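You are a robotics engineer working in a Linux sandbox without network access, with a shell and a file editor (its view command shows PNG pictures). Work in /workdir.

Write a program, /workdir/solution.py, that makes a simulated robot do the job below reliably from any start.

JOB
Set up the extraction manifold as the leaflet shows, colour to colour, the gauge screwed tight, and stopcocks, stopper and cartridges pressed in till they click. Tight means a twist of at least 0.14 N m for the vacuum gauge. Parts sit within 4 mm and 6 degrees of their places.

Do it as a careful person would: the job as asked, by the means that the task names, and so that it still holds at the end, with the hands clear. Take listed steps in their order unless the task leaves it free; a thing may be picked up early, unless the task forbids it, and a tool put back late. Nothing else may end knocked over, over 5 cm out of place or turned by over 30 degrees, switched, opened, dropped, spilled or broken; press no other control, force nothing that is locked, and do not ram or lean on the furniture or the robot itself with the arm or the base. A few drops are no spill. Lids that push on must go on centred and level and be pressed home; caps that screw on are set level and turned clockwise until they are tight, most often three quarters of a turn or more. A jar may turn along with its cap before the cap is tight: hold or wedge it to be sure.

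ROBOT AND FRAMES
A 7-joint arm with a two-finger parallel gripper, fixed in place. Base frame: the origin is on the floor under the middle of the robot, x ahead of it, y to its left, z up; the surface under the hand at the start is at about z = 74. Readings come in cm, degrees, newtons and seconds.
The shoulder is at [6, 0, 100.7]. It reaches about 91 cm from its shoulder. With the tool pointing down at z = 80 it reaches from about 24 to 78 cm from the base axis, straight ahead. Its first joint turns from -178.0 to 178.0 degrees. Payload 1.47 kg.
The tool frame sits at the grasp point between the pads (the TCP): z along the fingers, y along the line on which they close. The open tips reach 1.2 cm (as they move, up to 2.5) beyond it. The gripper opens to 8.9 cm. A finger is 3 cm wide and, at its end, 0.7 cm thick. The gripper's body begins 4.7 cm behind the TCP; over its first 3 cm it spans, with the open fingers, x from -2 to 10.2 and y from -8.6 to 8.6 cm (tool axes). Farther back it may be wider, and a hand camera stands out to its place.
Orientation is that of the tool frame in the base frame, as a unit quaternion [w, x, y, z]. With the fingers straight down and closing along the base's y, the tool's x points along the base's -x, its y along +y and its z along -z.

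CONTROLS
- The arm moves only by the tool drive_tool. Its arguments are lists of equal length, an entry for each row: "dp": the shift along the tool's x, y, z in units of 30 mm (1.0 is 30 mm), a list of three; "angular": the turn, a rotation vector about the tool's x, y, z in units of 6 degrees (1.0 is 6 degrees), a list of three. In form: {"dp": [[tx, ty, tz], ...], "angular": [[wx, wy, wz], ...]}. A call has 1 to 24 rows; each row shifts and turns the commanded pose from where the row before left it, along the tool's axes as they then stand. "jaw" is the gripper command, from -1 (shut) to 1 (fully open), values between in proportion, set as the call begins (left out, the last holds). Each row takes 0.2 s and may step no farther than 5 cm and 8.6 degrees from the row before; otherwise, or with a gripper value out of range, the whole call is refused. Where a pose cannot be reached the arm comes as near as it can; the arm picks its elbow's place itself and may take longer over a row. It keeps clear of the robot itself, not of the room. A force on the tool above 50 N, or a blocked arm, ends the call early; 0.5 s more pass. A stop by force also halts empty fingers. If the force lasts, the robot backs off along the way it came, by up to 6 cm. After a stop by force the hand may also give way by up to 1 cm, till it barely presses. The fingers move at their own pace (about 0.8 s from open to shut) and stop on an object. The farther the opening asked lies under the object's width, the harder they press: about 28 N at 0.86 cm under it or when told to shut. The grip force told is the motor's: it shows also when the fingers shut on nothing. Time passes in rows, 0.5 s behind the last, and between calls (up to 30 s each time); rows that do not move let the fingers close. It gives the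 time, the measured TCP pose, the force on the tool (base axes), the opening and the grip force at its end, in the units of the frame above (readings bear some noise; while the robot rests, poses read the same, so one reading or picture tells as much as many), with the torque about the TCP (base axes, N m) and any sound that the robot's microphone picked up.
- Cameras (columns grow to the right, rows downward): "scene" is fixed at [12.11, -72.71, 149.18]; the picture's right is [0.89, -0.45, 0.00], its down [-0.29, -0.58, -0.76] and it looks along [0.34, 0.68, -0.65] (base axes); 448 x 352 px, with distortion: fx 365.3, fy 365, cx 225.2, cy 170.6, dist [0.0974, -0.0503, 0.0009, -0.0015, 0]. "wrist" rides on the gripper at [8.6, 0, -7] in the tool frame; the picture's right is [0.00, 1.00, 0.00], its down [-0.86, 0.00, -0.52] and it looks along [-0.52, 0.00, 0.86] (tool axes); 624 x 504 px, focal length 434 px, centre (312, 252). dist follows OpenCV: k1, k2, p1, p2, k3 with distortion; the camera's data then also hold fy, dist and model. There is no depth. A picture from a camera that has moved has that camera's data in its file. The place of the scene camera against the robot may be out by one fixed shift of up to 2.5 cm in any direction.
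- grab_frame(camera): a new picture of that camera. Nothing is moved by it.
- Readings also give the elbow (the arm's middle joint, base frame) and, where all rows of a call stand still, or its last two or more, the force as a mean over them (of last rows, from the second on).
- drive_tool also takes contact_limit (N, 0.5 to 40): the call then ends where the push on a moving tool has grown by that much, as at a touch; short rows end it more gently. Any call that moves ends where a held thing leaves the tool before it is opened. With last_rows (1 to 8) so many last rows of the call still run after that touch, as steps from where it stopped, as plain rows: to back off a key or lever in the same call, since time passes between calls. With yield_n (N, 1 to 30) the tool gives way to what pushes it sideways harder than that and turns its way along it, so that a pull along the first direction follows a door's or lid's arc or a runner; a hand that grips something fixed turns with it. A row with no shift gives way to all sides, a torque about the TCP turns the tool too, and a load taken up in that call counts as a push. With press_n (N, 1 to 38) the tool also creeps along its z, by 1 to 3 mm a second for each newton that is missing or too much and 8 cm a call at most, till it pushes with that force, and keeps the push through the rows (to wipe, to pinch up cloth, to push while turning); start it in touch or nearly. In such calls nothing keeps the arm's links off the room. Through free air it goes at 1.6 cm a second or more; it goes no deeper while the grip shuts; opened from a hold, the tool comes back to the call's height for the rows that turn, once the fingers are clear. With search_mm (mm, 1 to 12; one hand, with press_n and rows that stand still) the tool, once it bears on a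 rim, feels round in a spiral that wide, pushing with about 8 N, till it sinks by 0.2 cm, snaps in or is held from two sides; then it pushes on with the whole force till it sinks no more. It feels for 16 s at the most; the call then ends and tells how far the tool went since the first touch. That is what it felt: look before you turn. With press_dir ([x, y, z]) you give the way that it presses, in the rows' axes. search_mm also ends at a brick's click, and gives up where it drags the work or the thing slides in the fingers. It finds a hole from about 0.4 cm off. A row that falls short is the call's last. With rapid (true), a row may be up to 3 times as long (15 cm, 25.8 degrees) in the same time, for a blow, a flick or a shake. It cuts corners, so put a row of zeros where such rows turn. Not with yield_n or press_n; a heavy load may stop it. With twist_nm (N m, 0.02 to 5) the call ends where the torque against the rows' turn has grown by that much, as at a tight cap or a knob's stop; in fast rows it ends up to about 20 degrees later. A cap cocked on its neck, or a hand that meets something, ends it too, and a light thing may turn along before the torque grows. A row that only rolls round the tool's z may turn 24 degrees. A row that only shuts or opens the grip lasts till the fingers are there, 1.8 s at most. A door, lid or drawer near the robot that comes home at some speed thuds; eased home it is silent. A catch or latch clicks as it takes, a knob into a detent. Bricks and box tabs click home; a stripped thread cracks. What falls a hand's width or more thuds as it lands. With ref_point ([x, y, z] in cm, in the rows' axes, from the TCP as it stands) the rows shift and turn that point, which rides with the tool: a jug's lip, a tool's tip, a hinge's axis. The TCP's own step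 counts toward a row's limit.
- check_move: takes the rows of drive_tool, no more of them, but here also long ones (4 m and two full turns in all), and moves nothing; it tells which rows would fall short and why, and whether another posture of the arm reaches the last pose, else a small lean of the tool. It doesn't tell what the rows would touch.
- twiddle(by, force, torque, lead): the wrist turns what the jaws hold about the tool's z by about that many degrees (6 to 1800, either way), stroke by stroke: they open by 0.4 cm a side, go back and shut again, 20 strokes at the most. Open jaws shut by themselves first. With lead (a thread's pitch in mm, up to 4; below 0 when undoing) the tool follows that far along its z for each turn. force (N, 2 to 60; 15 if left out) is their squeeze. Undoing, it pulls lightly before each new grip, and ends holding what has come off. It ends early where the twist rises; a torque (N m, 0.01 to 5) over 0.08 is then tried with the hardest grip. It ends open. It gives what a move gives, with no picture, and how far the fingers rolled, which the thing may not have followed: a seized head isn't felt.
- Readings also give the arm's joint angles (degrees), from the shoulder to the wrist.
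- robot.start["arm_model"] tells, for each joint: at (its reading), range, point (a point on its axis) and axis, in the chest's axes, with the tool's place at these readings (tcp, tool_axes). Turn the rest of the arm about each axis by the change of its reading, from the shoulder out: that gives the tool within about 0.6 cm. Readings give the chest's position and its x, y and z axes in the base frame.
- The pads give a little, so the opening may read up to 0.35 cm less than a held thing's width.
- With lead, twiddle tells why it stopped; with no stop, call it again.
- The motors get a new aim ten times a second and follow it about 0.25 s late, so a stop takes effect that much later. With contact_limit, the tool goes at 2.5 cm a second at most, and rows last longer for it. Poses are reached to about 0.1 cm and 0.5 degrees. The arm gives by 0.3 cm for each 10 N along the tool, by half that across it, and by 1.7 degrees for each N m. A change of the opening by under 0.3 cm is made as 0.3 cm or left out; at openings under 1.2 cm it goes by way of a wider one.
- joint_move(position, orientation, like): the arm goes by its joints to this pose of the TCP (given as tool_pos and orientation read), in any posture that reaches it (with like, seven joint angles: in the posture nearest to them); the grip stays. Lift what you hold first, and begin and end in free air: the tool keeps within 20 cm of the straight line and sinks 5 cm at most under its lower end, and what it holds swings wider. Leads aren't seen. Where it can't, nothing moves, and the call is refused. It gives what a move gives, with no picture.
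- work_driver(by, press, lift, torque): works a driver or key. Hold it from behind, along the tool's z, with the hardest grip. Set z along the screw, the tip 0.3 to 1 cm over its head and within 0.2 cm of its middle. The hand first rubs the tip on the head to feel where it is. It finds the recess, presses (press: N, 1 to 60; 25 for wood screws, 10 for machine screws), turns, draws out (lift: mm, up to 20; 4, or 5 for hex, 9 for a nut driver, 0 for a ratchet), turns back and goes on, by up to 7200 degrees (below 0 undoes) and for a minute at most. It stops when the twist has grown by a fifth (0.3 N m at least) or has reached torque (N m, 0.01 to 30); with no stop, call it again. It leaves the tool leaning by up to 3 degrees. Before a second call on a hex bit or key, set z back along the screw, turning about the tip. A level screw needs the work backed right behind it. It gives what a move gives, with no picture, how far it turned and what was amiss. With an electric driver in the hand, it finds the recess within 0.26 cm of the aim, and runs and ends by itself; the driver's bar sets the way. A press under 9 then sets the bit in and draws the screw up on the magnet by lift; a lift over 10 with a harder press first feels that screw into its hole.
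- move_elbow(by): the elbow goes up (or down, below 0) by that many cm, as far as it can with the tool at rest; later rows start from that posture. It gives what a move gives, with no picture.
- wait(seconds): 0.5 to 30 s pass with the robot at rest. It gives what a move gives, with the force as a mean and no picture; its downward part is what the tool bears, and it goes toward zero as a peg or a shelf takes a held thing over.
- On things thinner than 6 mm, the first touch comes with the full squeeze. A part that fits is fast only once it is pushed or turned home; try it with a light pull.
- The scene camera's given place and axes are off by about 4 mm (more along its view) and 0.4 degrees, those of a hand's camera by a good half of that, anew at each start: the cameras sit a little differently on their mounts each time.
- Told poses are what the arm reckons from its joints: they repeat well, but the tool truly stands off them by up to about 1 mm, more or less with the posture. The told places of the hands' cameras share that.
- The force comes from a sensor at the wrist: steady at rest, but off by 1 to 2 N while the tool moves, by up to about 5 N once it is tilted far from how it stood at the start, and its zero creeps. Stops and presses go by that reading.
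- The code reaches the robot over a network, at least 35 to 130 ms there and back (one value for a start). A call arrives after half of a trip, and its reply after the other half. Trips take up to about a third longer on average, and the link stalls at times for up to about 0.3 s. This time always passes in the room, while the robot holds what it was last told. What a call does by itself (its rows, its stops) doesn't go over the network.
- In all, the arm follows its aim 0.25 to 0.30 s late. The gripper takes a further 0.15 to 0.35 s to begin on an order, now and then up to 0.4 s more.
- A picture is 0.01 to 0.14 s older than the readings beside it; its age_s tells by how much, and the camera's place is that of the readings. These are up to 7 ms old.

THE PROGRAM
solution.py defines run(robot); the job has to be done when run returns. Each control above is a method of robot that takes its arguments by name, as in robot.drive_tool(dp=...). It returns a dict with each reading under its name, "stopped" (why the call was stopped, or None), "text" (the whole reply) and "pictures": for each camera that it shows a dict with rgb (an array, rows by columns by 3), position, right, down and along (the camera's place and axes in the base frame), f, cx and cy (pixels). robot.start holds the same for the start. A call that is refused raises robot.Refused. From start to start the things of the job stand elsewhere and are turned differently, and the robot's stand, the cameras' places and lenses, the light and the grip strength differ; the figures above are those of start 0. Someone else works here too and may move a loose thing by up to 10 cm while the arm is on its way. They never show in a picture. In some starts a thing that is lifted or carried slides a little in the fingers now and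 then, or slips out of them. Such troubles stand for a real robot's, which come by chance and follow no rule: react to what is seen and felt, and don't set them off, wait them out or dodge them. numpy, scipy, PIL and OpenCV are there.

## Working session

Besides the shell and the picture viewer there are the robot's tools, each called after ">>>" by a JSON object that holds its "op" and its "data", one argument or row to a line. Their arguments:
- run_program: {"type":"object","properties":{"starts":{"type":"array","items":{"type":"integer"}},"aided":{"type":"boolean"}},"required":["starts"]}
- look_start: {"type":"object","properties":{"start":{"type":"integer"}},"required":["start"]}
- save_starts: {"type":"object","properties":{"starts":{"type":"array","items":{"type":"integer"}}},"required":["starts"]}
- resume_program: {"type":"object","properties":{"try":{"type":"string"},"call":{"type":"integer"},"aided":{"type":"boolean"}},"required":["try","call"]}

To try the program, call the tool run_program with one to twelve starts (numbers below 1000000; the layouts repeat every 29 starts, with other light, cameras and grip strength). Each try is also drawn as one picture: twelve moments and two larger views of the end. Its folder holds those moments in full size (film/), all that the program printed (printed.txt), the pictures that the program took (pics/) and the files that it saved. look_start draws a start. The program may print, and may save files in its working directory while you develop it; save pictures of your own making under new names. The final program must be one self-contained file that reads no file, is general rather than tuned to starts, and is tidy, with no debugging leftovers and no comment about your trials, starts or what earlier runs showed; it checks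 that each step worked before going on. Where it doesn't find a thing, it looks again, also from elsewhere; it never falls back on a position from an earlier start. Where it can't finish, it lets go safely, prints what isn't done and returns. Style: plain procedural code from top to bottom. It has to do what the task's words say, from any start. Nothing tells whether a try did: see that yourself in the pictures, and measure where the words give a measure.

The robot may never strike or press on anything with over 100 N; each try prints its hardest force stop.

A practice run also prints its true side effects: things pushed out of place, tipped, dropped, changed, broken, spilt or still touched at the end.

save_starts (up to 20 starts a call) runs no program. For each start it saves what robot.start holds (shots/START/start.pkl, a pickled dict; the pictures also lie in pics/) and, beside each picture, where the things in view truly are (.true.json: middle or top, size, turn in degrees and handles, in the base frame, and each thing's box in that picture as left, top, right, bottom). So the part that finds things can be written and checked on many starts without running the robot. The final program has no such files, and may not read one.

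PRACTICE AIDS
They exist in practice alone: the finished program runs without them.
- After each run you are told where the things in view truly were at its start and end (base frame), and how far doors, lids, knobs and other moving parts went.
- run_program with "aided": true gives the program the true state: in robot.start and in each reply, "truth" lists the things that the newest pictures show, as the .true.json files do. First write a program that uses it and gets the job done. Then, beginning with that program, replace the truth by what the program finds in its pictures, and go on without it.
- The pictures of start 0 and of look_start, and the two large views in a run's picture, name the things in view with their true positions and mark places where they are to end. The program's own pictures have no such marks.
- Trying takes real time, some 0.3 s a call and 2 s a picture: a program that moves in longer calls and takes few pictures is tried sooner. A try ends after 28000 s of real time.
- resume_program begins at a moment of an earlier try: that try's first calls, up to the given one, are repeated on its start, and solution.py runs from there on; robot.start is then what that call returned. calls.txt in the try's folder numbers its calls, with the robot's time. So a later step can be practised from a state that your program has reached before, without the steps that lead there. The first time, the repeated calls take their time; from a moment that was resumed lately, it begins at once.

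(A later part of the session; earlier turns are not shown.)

```bash
cd /workdir; ls; wc -l src/*; cat src/e_looking.py
```

```text
dev
pics
runs
shots
solution.py
src
src_024
src_027
src_030
start0
v
   178 src/a_base.py
   318 src/b_things.py
   479 src/c_vision.py
   217 src/d_motion.py
   282 src/e_looking.py
   184 src/f_planning.py
   322 src/g_handling.py
    78 src/h_steps.py
  2058 total


# ---------------------------------------------------------------- looking

SURVEYED = ["lid", "rack", "tank", "leaflet", "cartridge stand", "tube stand", "stopcock stand",
            *[f"{colour} {kind}" for kind in ("cartridge", "stopcock") for colour in HUES],
            "gauge", "gauge stand", "stopper"]


def look():
    order("wait", seconds=0.5)
    picture = STATE["robot"].grab_frame(camera="wrist")["pictures"]["wrist"]
    STATE["calls"] += 1  #DBG
    pickle.dump(dict(picture={k: v for k, v in picture.items() if k != "rgb"}, things=THINGS, on=ON, done=DONE, reading={k: v for k, v in STATE["reading"].items() if k not in ("pictures", "truth", "text")}, state={k: v for k, v in STATE.items() if k not in ("robot", "reading", "log", "found")}), open(f"v{STATE['calls']:04d}.pkl", "wb"))  #DBG
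    return make_view(picture)


def viewpoint(point, distance, orientation, above):
    """The tool pose that shows a point this many degrees above the middle of the picture."""
    camera = orientation @ STATE["mount"]
    sight = camera[:3, :3] @ [0, -np.sin(np.radians(above)), np.cos(np.radians(above))]
    return shift(point - distance * sight - camera[:3, 3]) @ orientation


def look_at(name, point, distance, tilts=(0, 15, -15, 30), turns=(0, 45, -45, 90, -90), easy=False):
    """A view of a point of this thing from above, as near to the first choices as there is room for.

    For an easy one, poses come first in which the arm has much room and is not folded up.
    """
    boxes, blinds = surroundings(), surroundings(name, *riders_of(name), *bases_of(name))
    if STATE["held"] in ("rack", "lid"):
        poses = [viewpoint(point, distance + more, turn(Z, spin) @ frame(tool_pose()[:3, :3]), 24)
                 for more in (0, 5, 10, 15) for spin in (0, 30, -30, 60, -60, 90, -90, 135, -135, 180)]
    else:
        distance, above = (distance + 6, 14) if STATE["held"] else (distance, 6)
        choices = [*itertools.product((0, 4, 8, 14), tilts, turns),
                   *itertools.product((0, 8, 14), (0, -15, 15, -30), (0, 45, -45, 90, -90, 135, -135))]
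        poses = [viewpoint(point, distance + more, hand(bearing(point)[0] + spin, 25 + tilt), above)
                 for more, tilt, spin in choices]
    for margin, room, fold in [(1.0, OPEN + 1, 155)] * easy + [(1.0, 1.5, 180), (-9.0, 1.5, 180)]:
        for pose in poses:
            sight = np.linspace(point + 2 * Z, (pose @ STATE["mount"])[:3, 3], 30)
            if (distances(blinds, sight).min() > margin and room_at(boxes, pose) > room
                    and (STATE["held"] or clearance(boxes, pose, WIDE) > room) and posture(pose)[3] < np.radians(fold)):
                travel(pose)
                if not STATE["held"]:
                    set_jaws(WIDE)
                return look()
    raise RuntimeError(f"there is no place from which to see the {name}")


def overview(angle, outer):
    """A view from high up over the table's outer or inner half at this bearing."""
    orientation = hand(angle, 45 if outer else 20)
    eye = ARM["points"][0] * (1, 1, 0) + way(angle) * (55 if outer else 50) + Z * (TABLE + 41)
    travel(shift(eye - apply(orientation, STATE["mount"][:3, 3])) @ orientation)
    if not STATE["held"]:
        set_jaws(WIDE)
    return look()


def survey(offset):
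    """Views of the whole table; the tank, which stands in its middle, tells how far it goes each way."""
    views = [overview(angle + offset, outer) for outer, angle in
             ((0, 46), (0, 23), (0, 0), (1, 0), (1, 23), (1, 46))]
    tanks = [THINGS["tank"]] if "tank" in THINGS else find(views, "tank")
    facing = heading(tanks[0][:3, 1]) if tanks else 23.0
    left = [angle + offset for angle in (69, 92) if angle + offset < min(facing + 72, 97)]
    right = [angle + offset for angle in (-23, -46, -69) if angle + offset > facing - 66]
    stations = ([(1, angle) for angle in left] + [(0, angle) for angle in left[::-1] + right]
                + [(1, angle) for angle in right[::-1] if angle > facing - 52])
    return views + [overview(angle, outer) for outer, angle in stations]


def sightings(views, name, anywhere=False, least=0.55):
    """Where the views may show a thing. One that is part of a stack is found by the stack's plainest member."""
    if name == "leaflet":
        return find_leaflet(views) if "tank" in THINGS else []
    if name not in THINGS:
        return find(views, name)
    root = root_of(name)
    mark = "gauge" if root == "tank" and "gauge" in DONE else root
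    old, poses = THINGS[mark], []
    heights = [TABLE if mark == root else old[2, 3] - PARTS["gauge"][2]]
    if mark == root and kind_of(mark) in PARTS and (anywhere or old[2, 3] > TABLE + 2):
        heights = floors()
    for floor in heights:
        for pose in find(views, mark, None if anywhere else middle(mark), floor, least):
            if mark in ("gauge", "gauge stand") and not lying(pose):
                pose = level(pose[:3, 3], heading(old[:3, 0]))
            elif mark in HOLES and pose[:3, 0] @ old[:3, 0] < 0:
                pose = pose @ turn(Z, 180)
            if mark == root or not lying(pose):
                poses.append(pose @ inverse(old) @ THINGS[name])
    return poses


def strays(views, name, near, reach):
    """Spots of a dropped part's colour on free pieces of the table, which may be that part standing upright."""
    (layer, _, largest, *_), _, _ = templates(name)[0]
    boxes, found = surroundings(name), []
    for view in views * (kind_of(name) in CLICKING and name not in ON):
        for point in blobs(view, layer, 0.8, largest, TABLE + PARTS[kind_of(name)][2] / 2):
            ground = np.nan_to_num(read(view, "plain", (point + circle(0, 0, 2.2, 16))[None]))
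            if (np.linalg.norm((point - near)[:2]) < reach and 25 < bearing(point)[1] < 80 and ground.mean() > 0.5
                    and distances(boxes, np.array([[*point[:2], TABLE + 1]]))[0] > 0.8
                    and in_sight(boxes, camera_of(view)[:3, 3], [point]).all()
                    and all(np.linalg.norm(point - other) > 3 for other in found)):
                found.append(point)
    return sorted(found, key=lambda point: np.linalg.norm(point - near))[:2]


def notice(views, known):
    """Measure what is close to a lying part. Someone may have moved others: note those now plainly elsewhere."""
    around, loose = apply(THINGS[known], load_points(known)), lying(THINGS[known])
    for name in SURVEYED:
        if name in THINGS and name not in (known, "leaflet", "tank", STATE["held"], *ON):
            moved = [pose for pose in sightings(views, name, least=0.8)[:1] if apart(pose, THINGS[name]) > 1.5]
            close = loose and distances(stack([(THINGS[name], BOXES[kind_of(name)][0])]), around).min() < 2.5
            if (moved or close) and not measure(views, name, least=0.6) and moved and measure(views, name, moved, 0.65):
                print(f"The {name} has been moved.")


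def rides(name):
    """Whether a thing is found by what it stands on. The closed lid is not, since it hides the tank."""
    return name in ON and not (name == "lid" and name in DONE)


def inspect(name):
    """Take a close look at a thing and measure it; tells whether it was there."""
    kind = kind_of(name)
    if kind in ("tank", "brass"):
        point, distance = ((3, 0, 11), 29) if kind == "tank" else (GAUGE_PORT, 20)
        views = [look_at(name, apply(THINGS[name], point), distance)]
    elif kind in PARTS and kind != "gauge" and name in ON:
        views = [look_at(name, THINGS[name][:3, 3] - 2 * Z, 20, (30, -25, 15, 40))]
    else:
        views = [look_at(name, middle(name), 22 if kind in PARTS else 28, easy=True)]
    guesses = [] if rides(name) else sightings(views, name)
    found = measure(views, name, guesses + [THINGS[name]])
    notice(views, name)
    return found


def search(name, views):
    """Take a close look at each place where the views may show a thing; tells whether it was in one of them."""
    root = root_of(name)
    last = THINGS[root]
    for pose in sightings(views, name, anywhere=True):
        move_to(root, pose @ inverse(THINGS[name]) @ THINGS[root])
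        if inspect(name):
            return True
    for point in strays(views, name, last[:3, 3], 35):
        note(f"stray {point.round(1)}")  #DBG
        THINGS[name] = level(point, 0)
        mark_fallen(name, False)
        if inspect(name) or any(topple(name, spot) and inspect(name) for spot in strays([look()], name, point, 4)[:1]):
            return True
    move_to(root, last)
    return False


def round_tank(name):
    """Views of the table at the tank's foot, which the lid hides from above."""
    places = ((-6, -6.4), (6, -6.4), (14, -2.5), (14, 2.5), (6, 6.4), (-6, 6.4), (-13.5, 0))
    return [look_at(name, apply(THINGS["tank"], (x, y, 0.5)), 28) for x, y in places if "lid" in DONE]


def locate(name):
    """Make a thing's pose exact. Where it has gone, look farther and farther afield."""
    if name == "tank" and "lid" in DONE:
        name = "lid"
    if inspect(name):
        return
    if rides(name):
        locate(ON[name])
        if inspect(name) or name in ("brass", *DONE):
            return
        mark_fallen(name, False)
    note(f"searching {name}")  #DBG
    if not (search(name, [look_at(name, middle(name), 34, easy=True)])
            or kind_of(name) in CLICKING and (search_stand(name) or search(name, round_tank(name)))
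            or search(name, survey(11)) or search(name, survey(-5))):
        raise RuntimeError(f"the {name} is not to be found")


def calibrate():
    """Work out how the camera truly sits on the hand, from several views of one row of holes."""
    name = "stopcock stand"
    for _ in range(3):
        STATE["correction"] = np.eye(4)
        locate(name)
        views = [look_at(name, middle(name), 22, (tilt, tilt / 2, 0), (spin, 0.7 * spin, 0.4 * spin))
                 for spin, tilt in ((0, -25), (70, -15), (110, 15), (0, 25), (-70, -15), (-110, 15))]
        pose, share = fit(views, name, level(THINGS[name][:3, 3] * (1, 1, 0) + Z * TABLE, heading(THINGS[name][:3, 0])),
                          np.eye(3), (1, 1, 0.1, 0.3, 0.3, 3), (16, 12, 8, 5, 3, 2, 2), calibrate=True)
        note(f"calibrate {share:.2f} {pose[:3, 3].round(2)} {STATE['correction'][:3, 3].round(2)}")  #DBG
        if share > 0.75:
            STATE["calibrated"] = True
            return move_to(name, pose)
    raise RuntimeError("the camera could not be calibrated")


def look_across(stand, height, tilts):
    """A slanting view that shows the things in a stand side by side."""
    locate(stand)
    point = THINGS[stand][:3, 3] + height * Z
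    across = wrap(2 * (heading(THINGS[stand][:3, 1]) - bearing(point)[0])) / 2
    return look_at(stand, point, 26, tilts, (across, across / 2, 0))


def colour_at(view, colour, point, radius):
    """How much of this colour the view shows on the near side of an upright part, round this point of its axis."""
    near = heading(camera_of(view)[:3, 3] - point)
    points = [point + radius * way(near + aside) + Z * up for aside in (-25, 0, 25) for up in (-0.3, 0.3)]
    return np.nan_to_num(read(view, colour, np.array([points]))).mean()


def search_stand(name):
    """Look for a part in the holes of its stand; tells whether it is there."""
    for stand in [base for base in sockets_for(name) if base in HOLES]:
        view = look_across(stand, 4, (30, 40, -25, 20))
        measure([view], stand)
        guesses = [THINGS[stand] @ seat for seat in seats(name, stand) if heading(seat[:3, 0]) == 0]
        guesses = [pose for pose in guesses if name == "stopper"
                   or colour_at(view, colour_of(name), pose[:3, 3] - 1.5 * Z, PARTS[kind_of(name)][0]) > 0.4]
        ON[name] = stand
        if not guesses or not measure([view], name, guesses, 0.6):
            del ON[name]
    return name in ON


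def map_table():
    """Note where the table ends and the places on it that may be used, going by the things that were found."""
    THINGS.pop("table's end", None)
    points = np.vstack([apply(THINGS[name], corners(BOXES[kind_of(name)][0])) for name in THINGS])
    THINGS["table's end"] = THINGS["tank"] @ shift(X * (apply(inverse(THINGS["tank"]), points)[:, 0].max() + 12))
    hull = cv2.convexHull(np.float32(points[:, :2]))
    grid = spots(np.arange(-30, 80, 3.0), np.arange(-70, 80, 3.0), TABLE)
    STATE["spots"] = np.array([spot for spot in grid if 34 < bearing(spot)[1] < 66
                               and cv2.pointPolygonTest(hull, spot[:2].tolist(), True) > 4])


def take_stock():
    """Find everything on the table and in the stands."""
    for offset in (0, 11, -5):
        views = survey(offset)
        for name in [name for name in SURVEYED if name not in THINGS]:
            for pose in sightings(views, name)[:1]:
                THINGS[name] = pose
                if name == "tank":
                    THINGS["brass"], ON["brass"] = pose, "tank"
        if "tank" in THINGS and "stopcock stand" in THINGS:
            map_table()
            if not STATE["calibrated"]:
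                calibrate()
            for name in [name for name in SURVEYED if name not in THINGS and kind_of(name) in CLICKING]:
                search_stand(name)
        missing = [name for name in SURVEYED if name not in (*THINGS, "leaflet", "gauge stand", "cartridge stand")]
        if not missing:
            break
    else:
        raise RuntimeError("not found: " + ", ".join(missing))
    if "gauge stand" in THINGS or not lying(THINGS["gauge"]):    # where it is not seen, the gauge may stand in it
        place = THINGS.get("gauge stand", THINGS["gauge"])
        THINGS["gauge stand"] = level((*place[:2, 3], TABLE), heading(THINGS["stopcock stand"][:3, 0]))


def read_tubes():
    """Tell from the coloured bands which tube stands in which hole."""
    stand, places = "tube stand", HOLES["tube stand"][0]
    for tilts in ((30, 40, 20), (-25, -15), (20, 10)):
        view = look_across(stand, 8, tilts)
        shown = {colour: [colour_at(view, colour, apply(THINGS[stand], (x, 0, 8.4)), 0.8) for x in places]
                 for colour in HUES}
        colours = max(itertools.permutations(HUES), key=lambda row: sum(shown[row[i]][i] for i in range(5)))
        note(f"tubes {colours} {[round(float(shown[c][i]), 2) for i, c in enumerate(colours)]}")  #DBG
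        if all(shown[colour][i] > 0.5 for i, colour in enumerate(colours)):
            for colour, x in zip(colours, places):
                THINGS[f"{colour} tube"], ON[f"{colour} tube"] = THINGS[stand] @ shift((x, 0, 10.5)), stand
            return
    raise RuntimeError("the tubes' colours could not be read")
```

```bash
cd /workdir; cat src/g_handling.py
```

```text
# ---------------------------------------------------------------- taking and putting

HOPS = [(0, 0), (1, 0), (-1, 0), (0, 1), (0, -1), (2, 0), (-2, 0), (1, 1), (-1, -1), (1, -1), (-1, 1), (3, 0), (-3, 0)]
THREAD = 0.45    # how far the gauge sinks as it is screwed in


def rise(height):
    if not glide(shift(Z * height) @ tool_pose(), 0.6, contact_limit=12):
        raise RuntimeError("the hand met something as it rose")


def lower(goal, mouth=0.0):
    """Go straight down to a little under a pose till something is felt, slowly at the mouth and at the end."""
    height, poses = (tool_pose() - goal)[2, 3], []
    while height > -0.35:
        height -= 0.06 if height < 0.7 or abs(height - mouth) < 0.55 else 0.3
        poses.append(shift(Z * height) @ goal)
    return not follow(poses, contact_limit=3)


def press(force, rows=6):
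    """Push straight down with this force, giving way to the sides."""
    order("drive_tool", dp=STILL * rows, angular=STILL * rows, press_n=force, yield_n=2,
          press_dir=(-tool_pose()[2, :3]).tolist())
    note(f"press {force} F{STATE['reading']['ft_force']} at {THINGS[STATE['held']][:3, 3].round(2) if STATE['held'] else 0}")  #DBG


def grasp(name, hold):
    """Come in over a thing, look once more and close the jaws on it."""
    set_jaws(hold["opening"])
    before = site(THINGS[name])
    travel(shift(hold["away"]) @ before @ hold["tool"])
    if not measure([look()], name):
        locate(name)
        set_jaws(hold["opening"])
    spun = np.linalg.norm(turn_between(before, site(THINGS[name])))
    if apart(before, THINGS[name]) > 1 or spun > (40 if name in ON else 20):
        raise RuntimeError(f"the {name} was not where it had been")
    goal = site(THINGS[name]) @ hold["tool"]
    STATE["failed"].append(goal)
    travel(shift(hold["away"]) @ goal)
    glide(shift(0.1 * hold["away"]) @ goal, 0.5, contact_limit=4)
    if hold["fitting"] and lying(THINGS[name]) and name != "gauge" and lower(goal):
        error = Z * np.clip((tool_pose() - goal)[2, 3] + 0.18, -0.2, 0.2)
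        note(f"touch {(tool_pose() - goal)[2, 3] + 0.18:.2f}")  #DBG
        THINGS[name], goal = shift(error) @ THINGS[name], shift(error) @ goal
    settle(goal)
    if apart(tool_pose(), goal) > (0.35 if hold["fitting"] else 0.6):
        raise RuntimeError(f"the fingers met something beside the {name}")
    gap = order("drive_tool", dp=STILL, angular=STILL, jaw=-1)["finger_gap"]
    note(f"gap {gap} for {hold['width']}")  #DBG
    if gap < 0.5 or hold["fitting"] and not -0.5 < gap - hold["width"] < 0.3:
        set_jaws(hold["opening"])
        raise RuntimeError(f"the fingers did not get a true hold on the {name}")
    error = inverse(tool_pose()) @ goal    # the jaws centre and square the thing; the rest of the error stays
    grip = shift(error[:3, 3] * (1, 0, 1)) @ turn(Y, turn_between(np.eye(4), error)[1]) @ inverse(goal) @ THINGS[name]
    if hold["fitting"] and kind_of(name) in PARTS:
        lean = np.cross(grip[:3, 2], Y) * np.degrees(grip[1, 2])
        grip = shift(grip[:3, 3] * (1, 0, 1)) @ turn(lean, -1) @ frame(grip[:3, :3])
    STATE.update(held=name, grip=grip, width=max(gap, hold["width"] - 0.2), rest=THINGS[name], source=ON.pop(name, None))


def let_go(base):
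    name, STATE["held"] = STATE["held"], None
    if base:
        ON[name] = base
    set_jaws(STATE["width"] + LOOSE)
    rise(5)


def check_handle(view, name):
    """Measure the held stopcock. If it has spun in the fingers, it has to be taken afresh."""
    before = THINGS[name]
    scores = [handle_score(view, name, before @ turn(Z, spin)) for spin in range(0, 360, 6)]
    note(f"handle gain {max(scores[3:-2]) - scores[0]:.0f} at {6 * np.argmax(scores)}")  #DBG
    measure([view], name)
    if max(scores[3:-2]) > scores[0] + 100 or abs(turn_between(before, THINGS[name])[2]) > 10:
        STATE["failed"].pop()
        raise RuntimeError(f"the {name} has turned in the fingers")


def guide_to(base):
    """The thing that best shows where a base is."""
    return "lid" if kind_of(base) == "stopcock" else base


def line_up(name, base, seat):
    """Bring the held part over its seat, and measure both with the hand turned as it will be."""
    def hover():
        return shift(Z * (depth_in(name, base) + 1.5)) @ THINGS[base] @ seat @ inverse(STATE["grip"])

    def lookout(higher):
        """The nearest pose, if there is one, that shows the seat's mouth from this much over the hovering one."""
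        mouth, boxes = apply(THINGS[base] @ seat, Z * (depth_in(name, base) - length)), surroundings()
        poses = [viewpoint(mouth, distance, frame(hover()[:3, :3]), 20) for distance in (16, 19, 22, 26, 30, 35)]
        return [pose for pose in poses if (pose - hover())[2, 3] > higher and room_at(boxes, pose) > 1.5][:1]

    if base == "tank":
        dial = THINGS["gauge"]
        view = look_at("gauge", dial[:3, 3], 24)
        in_view = np.isfinite(read(view, "light", apply(dial, circle(0, 0, 2))[None])).all()
        if in_view and (not measure([view], "gauge") or apart(dial, THINGS["gauge"]) > 0.4):
            raise RuntimeError("the tank was not where it had been")
        travel(hover())
        measure([look()], name)
        return travel(hover())
    length, guide = PARTS[kind_of(name)][2], guide_to(base)
    if root_of(base) == "tank":    # someone may have moved the manifold, so look from over its top first
        if not lookout(length - depth_in(name, base) + 0.5): note("way none high N")  #DBG
        for pose in lookout(length - depth_in(name, base) + 0.5):
            travel(pose)
            if not measure([look()], guide):
                locate(guide)
    for _ in range(2):
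        views = []
        for pose in lookout(-9) + [hover()]:
            travel(pose)
            views.append(look())
        if (kind_of(name), base) == ("stopcock", "lid"):
            check_handle(views[-1], name)
        else:
            measure(views[-1:], name)
        if measure(views, guide) and (base == guide or measure(views, base)):
            return None
        locate(guide)
    raise RuntimeError(f"the {base} could not be measured")


def sink(name, target):
    """Press the held part lightly for as long as it sinks; gives its height over the target."""
    before, height = np.inf, (THINGS[name] - target)[2, 3]
    while 0.15 < height < before - 0.1:
        press(7, min(24, 5 + int(3 * height)))
        before, height = height, (THINGS[name] - target)[2, 3]
    return height


def press_till_click(name, forces):
    for force in forces:
        if not STATE["clicked"]:
            press(force)
    press(2, 4)
    if STATE["clicked"]:
        DONE.add(name)
    return STATE["clicked"]


def stands_loose(name, target):
    """Whether a stopper or stopcock that has not clicked is so far in its socket that it can be let go."""
    if kind_of(name) == "cartridge" or not measure([look()], name):
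        return False
    off = apply(THINGS[name] - target, -Z * PARTS[kind_of(name)][2])
    note(f"loose {off.round(2)}")  #DBG
    return np.hypot(*off[:2]) < 0.35 and abs(off[2]) < 0.3


def insert(name, base, seat):
    """Lower the held part into its seat. Where it meets the rim, try again to each side.

    On the manifold it may also feel round for the hole; the stands are too light for that.
    """
    kind, thread, STATE["clicked"] = kind_of(name), THREAD * (base == "brass"), False
    depth, clicks = depth_in(name, base) - thread, kind in CLICKING and base not in HOLES
    end, inside = -Z * (PARTS[kind][2] if kind in PARTS else 0), min(0.4, depth / 2)
    stride = 0.14 if base == "stopcock stand" else 0.25
    for hop in HOPS[:5] if clicks else HOPS:
        target = shift(Z * thread) @ THINGS[base] @ seat
        goal, tip = target @ inverse(STATE["grip"]), apply(STATE["grip"], end)
        goal = shift(apply(turn(Z, heading(goal[:3, 0])), (*hop, 0)) * stride) @ goal
        settle(shift(Z * (depth + 0.35)) @ goal, tip)
        lower(goal, depth)
        height = (THINGS[name] - target)[2, 3]
        note(f"hop {hop} h{height:.2f} off {(apply(tool_pose(), tip) - apply(goal, tip))[:2].round(2)}")  #DBG
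        if clicks or kind not in CLICKING or height < depth - 0.12:
            height = sink(name, target)
        if clicks and height > inside:
            order("drive_tool", dp=STILL * 4, angular=STILL * 4, press_n=9, search_mm=2.5,
                  press_dir=(-tool_pose()[2, :3]).tolist())
            note(f"search h{(THINGS[name] - target)[2, 3]:.2f} off {(apply(tool_pose(), tip) - apply(goal, tip))[:2].round(2)}")  #DBG
            height = sink(name, target)
        if not clicks and height < inside:
            return
        if clicks and (-0.9 < height < depth - 0.2 or STATE["clicked"]):
            if press_till_click(name, (12, 18, 24, 30)) or stands_loose(name, target):
                return
        rise(max(depth + 0.6 - (THINGS[name] - target)[2, 3], 0.5))
        view = look()
        measure([view], name)
        if base != "tank":
            measure([view], guide_to(base), least=0.7)
    raise RuntimeError(f"the {name} would not go into the {base}")


def push_home(name):
    """Press on the top of a part that stands loose in its socket with the shut fingertips, till it clicks."""
    boxes = surroundings(name)
    goal = min((shift(THINGS[name][:3, 3]) @ hand(angle) @ shift(-Z * fingertip(0)) for angle in range(0, 360, 15)),
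               key=lambda pose: effort(boxes, pose, 0, 4 * Z))
    travel(shift(3 * Z) @ goal)
    set_jaws(0)
    settle(shift(0.6 * Z) @ goal)
    STATE["clicked"] = False
    lower(goal)
    clicked = press_till_click(name, (15, 22, 29, 36))
    rise(4)
    if not clicked:
        raise RuntimeError(f"the {name} did not click")


def screw_tight():
    """Turn the gauge till the twist is well over what is asked. If it binds at once, it is askew: undo it."""
    STATE["held"], ON["gauge"], rolled, tight = None, "brass", 0, False
    for _ in range(4):
        if not tight:
            reply = order("twiddle", by=1080, force=15, torque=0.2, lead=1)
            rolled, tight = rolled + reply["fingers rolled"], "rose to the torque" in str(reply["stopped"])
            note(f"twiddle {rolled} {reply['stopped']}")  #DBG
    if tight and rolled < 200 and not STATE["turned"]:
        order("twiddle", by=-rolled - 120, force=25, lead=-1)
        set_jaws(STATE["width"] + LOOSE)
    elif tight:
        DONE.add("gauge")
    STATE["turned"] = True
    rise(5)


def put(name, base, seat):
    """Set the held thing into a seat of this base, or down on the table; let go, and see how it stands."""
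    if base is None:
        seat = site(seat) @ inverse(site(STATE["rest"])) @ STATE["rest"]
        goal = seat @ inverse(STATE["grip"])
        STATE["tried"].append(seat[:3, 3])
        travel(shift(2.5 * Z) @ goal)
        lower(goal)
    else:
        line_up(name, base, seat)
        insert(name, base, seat)
    if base == "brass":
        screw_tight()
    else:
        let_go(base)
    THINGS[name] = THINGS[base] @ seat if base else seat
    if not measure([look()], name) and name not in DONE:
        locate(name)
    if base: note(f"seated {name} {(inverse(THINGS[base] @ seat) @ THINGS[name])[:3, 3].round(2)} {turn_between(THINGS[base] @ seat, THINGS[name]).round(1)}")  #DBG
    if kind_of(name) in CLICKING and name not in DONE and is_home(name):
        push_home(name)


def carry(name, hold, base, seat):
    """Take a thing and put it in a seat. Unless all of that works, the hold stays on the list of failed ones."""
    grasp(name, hold)
    rise(depth_in(name, STATE["source"]) + 0.8)
    put(name, base, seat)
    STATE["failed"].pop()


def put_back(name):
    """Set the held thing down where it is safe: in the stand that it came from, or on the table."""
    base = STATE["source"]
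    if base:
        cost, seat = best_seat(name, STATE["grip"], STATE["width"], base)
    else:
        same = dict(tool=inverse(site(STATE["rest"])) @ STATE["rest"] @ inverse(STATE["grip"]), width=STATE["width"])
        cost, seat = best_spot(name, STATE["grip"], STATE["width"], STATE["rest"], same)
    try:
        if cost < np.inf:
            put(name, base, seat)
    finally:
        if STATE["held"]:
            put(name, None, STATE["rest"])


def pull_lid_near():
    """Pinch an end port of the lid, whose grip is out of reach, and slide it toward the robot."""
    pose, boxes, load = THINGS["lid"], surroundings("lid"), load_points("lid")
    hold = rank(boxes, pose, [holding((x, 0, 4.15), hand(angle, pitch), 1.3, pitch / 15, False) for x in (-8.5, 8.5)
                              for angle in range(0, 360, 15) for pitch in (24, 36, 48, 60)], 0)[0]
    for length, aside in itertools.product((12, 8, 4), (0, 25, -25, 50, -50)):
        slide = -length * way(bearing(pose[:3, 3])[0] + aside)
        if hold["cost"] < np.inf and all(
                distances(boxes, apply(shift(slide * share) @ pose, load)).min() > 1.5
                and clearance(boxes, shift(slide * share) @ pose @ hold["tool"], 2.5) > 0.5 for share in (0.3, 0.6, 1)):
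            grasp("lid", hold)
            glide(shift(slide + 0.1 * Z) @ tool_pose(), 0.5, contact_limit=10)
            return let_go(None)
    raise RuntimeError("the lid is out of reach")


def topple(name, point):
    """Tip a part that stands upright here over toward free room, with the shut fingertips; tells if that could be."""
    boxes, body, pushes = surroundings(name), PARTS[kind_of(name)][1], []
    for angle, pitch, side in itertools.product(range(0, 360, 30), (0, 25, 45), (-1, 1)):
        pose = shift((*point[:2], TABLE + body - 0.3)) @ hand(angle, pitch) @ shift(-Z * fingertip(0))
        start, end = pose @ shift(-3 * side * Y), pose @ shift(side * Y)
        landing = point + side * pose[:3, 1] * (body + 2)
        cost = (effort(boxes, start, 0, 4 * Z) + effort(boxes, end, 0, 4 * Z) + pitch / 20
                + np.linalg.norm(STATE["spots"] - landing, axis=1).min() / 2 - min(distances(boxes, landing[None])[0], 5))
        pushes.append((cost, start, end, landing))
    cost, start, end, landing = min(pushes, key=lambda push: push[0])
    note(f"topple {point.round(1)} cost {cost:.1f}")  #DBG
    if cost < np.inf:
        set_jaws(0)
        travel(shift(4 * Z) @ start)
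        if glide(start, 0.5, contact_limit=3):
            glide(end, 0.5, contact_limit=3)
        rise(4)
        THINGS[name] = level(landing, 0)
        mark_fallen(name, False)
    return cost < np.inf


def make_room(name):
    """Set aside a part that lies in the way of the hand."""
    for other in neighbours(name):
        locate(other)
        move = plan(other, aside=True)
        if move:
            return carry(other, *move)
    raise RuntimeError(f"there is no way to take the {name}")
```

```bash
cd /workdir; cat src/h_steps.py; cat src/d_motion.py; cat dev/stress.py; cat dev/build.py
```

```text
# ---------------------------------------------------------------- the job

STEPS = ["gauge", "rack", *[f"{colour} tube" for colour in HUES], "lid", "stopper",
         *[f"{colour} {kind}" for kind in ("stopcock", "cartridge") for colour in HUES]]


def advance(name):
    """Take a part one move nearer its place: home, to a stand on the way, or to a handier place on the table."""
    if is_home(name) and kind_of(name) in ("stopper", "cartridge"):
        push_home(name)
    elif not is_home(name) or kind_of(name) in ("gauge", "stopcock"):
        move = plan(name)
        if move:
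            carry(name, *move)
        elif name == "lid" and bearing(THINGS[name][:3, 3])[1] > 70:
            pull_lid_near()
        else:
            make_room(name)
        return move is not None and move[1] != home_of(name)
    return False


def install(name):
    """Move a part till it is home. After any trouble, look at it afresh."""
    kind, troubles, seen, STATE["tried"] = kind_of(name), 0, False, []
    for _ in range(24):
        try:
            if STATE["held"]:
                put_back(STATE["held"])
            if not seen and (troubles or home_of(name) in ("tank", "brass")):
                locate("tank")
            if not seen and troubles in (4, 7) and name not in ON:    # something else may have been taken for it
                seen = search(name, survey(0))
            if not seen:
                locate(name)
            seen = advance(name)
            if kind in ("rack", "tube", "lid") and is_home(name):
                DONE.add(name)
        except (RuntimeError, ValueError) as trouble:
            print(f"At the {name}: {trouble}.")
            note(f"TROUBLE {name}: {trouble}")  #DBG
            troubles, seen = troubles + 1 + 4 * ("to be found" in str(trouble)), False
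        if name in DONE:
            return
        if troubles > 9:
            break
    raise RuntimeError(f"the {name} could not be put in its place")


def stand_clear():
    """Set down what is still held and take the hand away from the work."""
    try:
        if STATE["held"]:
            put_back(STATE["held"])
        overview(bearing(THINGS["tank"][:3, 3])[0] if "tank" in THINGS else 0, False)
    except (RuntimeError, ValueError) as trouble:
        print(f"While standing clear: {trouble}.")


def run(robot):
    STATE.update(robot=robot, reading=robot.start, held=None, clicked=False, turned=False, failed=[],
                 correction=np.eye(4), calibrated=False)
    STATE["mount"] = inverse(tool_pose()) @ told_camera(robot.start["pictures"]["wrist"])
    load_arm(robot.start)
    try:
        take_stock()
        note("survey done")  #DBG
        read_tubes()
        for name in STEPS:
            note(f"=== {name}")  #DBG
            install(name)
    except (RuntimeError, ValueError) as trouble:
        print(f"Stopped: {trouble}.")
    stand_clear()
    undone = [name for name in STEPS if name not in DONE]
    print("Not done: " + ", ".join(undone) if undone else "The manifold is set up.")


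# ---------------------------------------------------------------- moving

OPEN = 3.0    # with this much room all round, the arm may swing by its joints
WIDE = 8.88   # the jaws' full opening
STILL = [[0.0, 0.0, 0.0]]


def note(text):  #DBG
    STATE.setdefault("log", []).append(f"{STATE.get('calls', 0)} t{STATE['reading']['t']:.0f} {text}")  #DBG
    if "robot" in STATE: open("log.txt", "a").write(STATE["log"][-1] + "\n")  #DBG
  #DBG
  #DBG
def order(control, **arguments):
    """Give the robot an order, listen for a click, and notice if the load has slipped out."""
    try:
        reply = STATE["reading"] = getattr(STATE["robot"], control)(**arguments)
    except STATE["robot"].Refused as refusal:
        raise ValueError(f"a move was refused: {refusal}") from None
    STATE["calls"] = STATE.get("calls", 0) + 1  #DBG
    if reply.get("stopped") or reply.get("heard"): note(f"{control}: {str(reply.get('stopped'))[:60]} heard {reply.get('heard')} F{reply['ft_force']} at {reply['tool_pos']}")  #DBG
    STATE["clicked"] |= "snap" in str(reply.get("heard"))
    name = STATE["held"]
    if name:
        THINGS[name] = tool_pose() @ STATE["grip"]
        if reply["finger_gap"] < 0.5 or "left the tool" in str(reply["stopped"]):
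            STATE["held"] = None
            mark_fallen(name, True)
            raise RuntimeError(f"the {name} slipped out of the fingers")
    return reply


def set_jaws(gap):
    if abs(gap - STATE["reading"]["finger_gap"]) > 0.25:
        order("drive_tool", dp=STILL, angular=STILL, jaw=float(np.clip(2 * gap / WIDE - 1, -1, 1)))


def follow(poses, **options):
    """Drive the tool through these poses, one for each row; tells whether it got to the end."""
    for first in range(0, len(poses), 24):
        chain = [tool_pose()] + poses[first:first + 24]
        steps = [inverse(a) @ b for a, b in zip(chain, chain[1:])]
        if order("drive_tool", dp=[(step[:3, 3] / 3).tolist() for step in steps],
                 angular=[(turn_between(np.eye(4), step) / 6).tolist() for step in steps], **options)["stopped"]:
            return False
    return True


def line(start, end, step):
    spin = turn_between(start, end)
    count = int(max(apart(start, end) / step, np.linalg.norm(spin) / 5)) + 1
    return [shift((end - start)[:3, 3] * share) @ start @ turn(spin, share)
            for share in np.arange(1, count + 1) / count]


def glide(goal, step=1.5, **options):
    return follow(line(tool_pose(), goal, step), **options)


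def settle(goal, point=(0, 0, 2)):
    """Go to a pose nearby and correct it till this point of the tool is truly there."""
    for _ in range(3):
        if not glide(goal, 0.5, contact_limit=6):
            return False
        if np.linalg.norm(apply(tool_pose(), point) - apply(goal, point)) < 0.05:
            break
    return True


def room_at(boxes, pose, joints=None):
    """The room left round the hand as it is now, and round what it holds."""
    load = apply(STATE["grip"], load_points(STATE["held"])) if STATE["held"] else None
    return clearance(boxes, pose, STATE["reading"]["finger_gap"], load, joints)


def way_out(boxes, pose):
    """The nearest pose in the open to which a straight line leads from here, or the roomiest such."""
    first = room_at(boxes, pose)
    inward, back = -way(bearing(pose[:3, 3])[0]), -pose[:3, 2]
    ends = [(min(first, OPEN), 0, pose)]
    for cost, direction in enumerate([Z, Z + back, back, Z + inward, Z + 3 * inward] * int(first < OPEN)):
        for length in range(1, 25):
            end = shift(unit(direction) * length) @ pose
            room = room_at(boxes, end)
            if room < min(first, 0.3) - 0.3 or room == -9 and length > 2:
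                break
            ends.append((min(room, OPEN), -length - 2 * cost, end))
            if room >= OPEN:
                break
    return max(ends, key=lambda end: end[:2])[2]


def raised(pose, height):
    """The posture for this pose higher up, and as much nearer the robot as the arm needs; or None."""
    inward = -way(bearing(pose[:3, 3])[0])
    options = (posture(shift(Z * height + inward * nearer) @ pose) for nearer in (0, 3, 6, 10, 15, 20, -5))
    return next((joints for joints in options if joints is not None), None)


def swing(start, end):
    """The postures on the way from one to the other, a few degrees apart."""
    return np.linspace(start, end, 2 + int(np.degrees(np.abs(end - start).max()) / 3))[1:]


def arc(start, end, lift):
    """Postures on the way from one to the other that keep the tool this much over an even slope."""
    count = 3 + int(np.degrees(np.abs(end - start).max()) / 50)
    heights = np.linspace(forward(start)[0][2, 3], forward(end)[0][2, 3], count) + lift
    return [solve(shift(Z * (height - forward(joints)[0][2, 3])) @ forward(joints)[0], joints)
            for joints, height in zip(np.linspace(start, end, count), heights)][1:-1]


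def legs(start, end):
    """The postures that split a swing so that, in each leg, the tool keeps close to a straight line."""
    path = np.array([forward(joints)[0][:3, 3] for joints in np.linspace(start, end, 9)])
    if np.linalg.norm(path - np.linspace(path[0], path[-1], 9), axis=1).max() < 4:
        return [end]
    return legs(start, (start + end) / 2) + legs((start + end) / 2, end)


def ladder(joints, is_clear):
    """Postures that take the tool straight up from this one, as far as that is clear."""
    rungs = [joints]
    while len(rungs) < 9:
        higher = solve(shift(3 * Z) @ forward(rungs[-1])[0], rungs[-1])
        if higher is None or not all(map(is_clear, swing(rungs[-1], higher))):
            break
        rungs.append(higher)
    return rungs


def explore(start, end, is_clear):
    """Grow two trees of clear postures at random till they meet; gives the postures between their roots."""
    random, room = np.random.default_rng(0), np.radians([20, 35, 15, 35, 40, 40, 30])
    ladders = ladder(start, is_clear), ladder(end, is_clear)
    low = np.maximum(np.vstack(ladders).min(0) - room, ARM["limits"][:, 0] + 0.1)
    high = np.minimum(np.vstack(ladders).max(0) + room, ARM["limits"][:, 1] - 0.1)
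    trees = [[rungs[:i + 1] for i in range(len(rungs))] for rungs in ladders]
    for attempt in range(3000):
        target = random.uniform(low, high)
        for tree, steps in zip(trees[::(-1) ** attempt], (4, 99)):
            branch = min(tree, key=lambda branch: np.linalg.norm(branch[-1] - target))
            reached = list(itertools.takewhile(is_clear, swing(branch[-1], target)[:steps]))
            if not reached:
                break
            target = reached[-1]
            tree.append(branch + [target])
        if np.allclose(trees[0][-1][-1], trees[1][-1][-1]):
            return trees[0][-1][1:] + trees[1][-1][-2:0:-1]
    raise RuntimeError("there is no clear way for the arm")


def plan_swings(boxes, goal):
    """Poses and postures that lead clear of everything from the present one to the goal."""
    here, start, end = tool_pose(), joint_angles(), posture(goal)
    ends = [(start, room_at(boxes, here, start)), (end, room_at(boxes, goal, end))]

    def is_clear(joints):
        offs = [np.degrees(np.abs(joints - one).max()) for one, _ in ends]
        needed = min(OPEN - 1, *[room - 0.4 + off / 30 for off, (_, room) in zip(offs, ends)])
        return room_at(boxes, forward(joints)[0], joints) > needed and mast_room(joints) > -3

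    def path(*stops):
        return [joints for a, b in zip(stops, stops[1:]) for joints in swing(a, b)]

    def joined(*stops):
        return all(map(is_clear, path(*stops)))

    def drop(route):
        heights = [forward(joints)[0][2, 3] for joints in path(start, *route, end)]
        return max(heights) + np.mean(heights) + len(route)

    routes = [[]]
    for extra in (2, 6, 12):
        over = [raised(pose, max(here[2, 3], goal[2, 3]) + extra - pose[2, 3]) for pose in (here, goal)]
        routes += [over[:1], over[1:], over]
    routes += [arc(start, end, lift) for lift in (0, 2, 4, 7, 10, 14)]
    routes = [route for route in routes if all(stop is not None for stop in route)]
    if STATE["held"]:    # a load is carried as low as may be
        routes.sort(key=drop)
    stops = next((route for route in routes if joined(start, *route, end)), None)
    if stops is None:
        stops, rest = [], explore(start, end, is_clear) + [end]
        while len(rest) > 1:
            last = next((i for i in range(len(rest))[::-1] if joined(([start] + stops)[-1], rest[i])), 0)
            stops, rest = stops + rest[:-1][last:last + 1], rest[last + 1:]
        note(f"way explored {len(stops)}")  #DBG
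    stops = [stop for a, b in zip([start] + stops, stops + [end]) for stop in legs(a, b)]
    return [(forward(stop)[0], stop) for stop in stops[:-1]] + [(goal, end)]


def travel(goal):
    """Go out into the open, swing over, and come in to the goal along a straight line."""
    boxes = surroundings()
    if room_at(boxes, goal) < -0.5:
        raise RuntimeError("there is no room for the hand")
    near = apart(tool_pose(), goal) < 16 and np.linalg.norm(turn_between(tool_pose(), goal)) < 20
    needed = min(1.0, room_at(boxes, tool_pose(), joint_angles()) - 0.2, room_at(boxes, goal) - 0.2)
    if not (near and all(room_at(boxes, pose) > needed for pose in line(tool_pose(), goal, 1.5))):
        out = way_out(boxes, tool_pose())
        if apart(out, tool_pose()) > 0.5 and not glide(out, contact_limit=12):
            raise RuntimeError("the hand met something on its way out")
        for pose, joints in plan_swings(boxes, way_out(boxes, goal)):
            try:
                arrived = not order("joint_move", position=pose[:3, 3].tolist(), orientation=quaternion(pose),
                                    like=np.degrees(joints).tolist())["stopped"]
            except ValueError as error:
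                note(f"refused {str(error)[:150]}")  #DBG
                path = [forward(step)[0] for step in swing(joint_angles(), joints)[:-1]] + [pose]
                arrived = follow([part for a, b in zip([tool_pose()] + path, path) for part in line(a, b, 3)])
            if np.degrees(np.abs(joint_angles() - joints).max()) > 6: note(f"deviates {np.degrees(joint_angles()).round()} {np.degrees(joints).round()}")  #DBG
            if not arrived:
                raise RuntimeError("the arm was stopped on its way")
    guard = {"contact_limit": 8} if room_at(boxes, goal) < OPEN else {}
    if apart(tool_pose(), goal) > 0.3 and not glide(goal, **guard):
        raise RuntimeError("the hand met something on its way in")


# ---- DEV ONLY: lets go of held parts at random moments, to exercise the recovery
STRESS = dict(p={"stopcock": 0.035, "cartridge": 0.035, "stopper": 0.06}, fails=[])
real_run, real_install = run, install


class Clumsy:
    def __init__(self, robot):
        self.robot, self.start, self.Refused = robot, robot.start, robot.Refused
        self.rng = np.random.default_rng(int(robot.start["pictures"]["wrist"]["rgb"].sum()) % 100003)

    def __getattr__(self, name):
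        return getattr(self.robot, name)

    def due(self, weight=1.0):
        name = STATE["held"]
        return name and self.rng.random() < weight * STRESS["p"].get(kind_of(name), 0)

    def drop(self):
        note(f"FORCED DROP {STATE['held']}")
        self.robot.drive_tool(dp=STILL, angular=STILL, jaw=float(2 * min(STATE["width"] + 0.7, WIDE) / WIDE - 1))
        reply = self.robot.drive_tool(dp=STILL, angular=STILL, jaw=-1)
        STATE["calls"] += 2
        return reply

    def joint_move(self, **a):
        if self.due(1.5):
            j = joint_angles() + self.rng.uniform(0.15, 1) * (np.radians(a["like"]) - joint_angles())
            pose = forward(j)[0]
            self.robot.joint_move(position=pose[:3, 3].tolist(), orientation=quaternion(pose), like=np.degrees(j).tolist())
            return self.drop()
        return self.robot.joint_move(**a)

    def drive_tool(self, **a):
        if "press_n" not in a and "jaw" not in a and a.get("contact_limit") != 3 and self.due():
            n = self.rng.integers((len(a["dp"]) + 1) // 2, len(a["dp"]) + 1)
            self.robot.drive_tool(**dict(a, dp=a["dp"][:n], angular=a["angular"][:n]))
            return self.drop()
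        return self.robot.drive_tool(**a)


def install(name):
    if kind_of(name) == "cartridge" and home_of(name) not in DONE:
        return
    try:
        real_install(name)
    except RuntimeError as trouble:
        if kind_of(name) not in CLICKING:
            raise
        print("GAVE UP", name, trouble)
        note(f"GAVE UP {name} {trouble}")
        if STATE["held"]:
            put_back(STATE["held"])


def run(robot):
    import builtins
    global print
    print = lambda *a: builtins.print(*a) if any(k in str(a[0]) for k in ("GAVE", "Stopped", "Not done", "set up", "While")) else None
    real_run(Clumsy(robot))
    builtins.print("drops:", sum("FORCED" in l for l in STATE["log"]))
import sys,glob,re
final='--final' in sys.argv
extra=[a for a in sys.argv[1:] if not a.startswith('--')]
src=''.join(open(f).read() for f in sorted(glob.glob('/workdir/src/[a-z]_*.py')))
open('/workdir/dev/lib.py','w').write(src)
if '--lib' not in sys.argv:
    if final: src=''.join(l for l in src.splitlines(True) if not l.rstrip().endswith('#DBG'))
    open('/workdir/solution.py','w').write(src+''.join(open(e).read() for e in extra))
    print(len(src.splitlines()),'lines')
```

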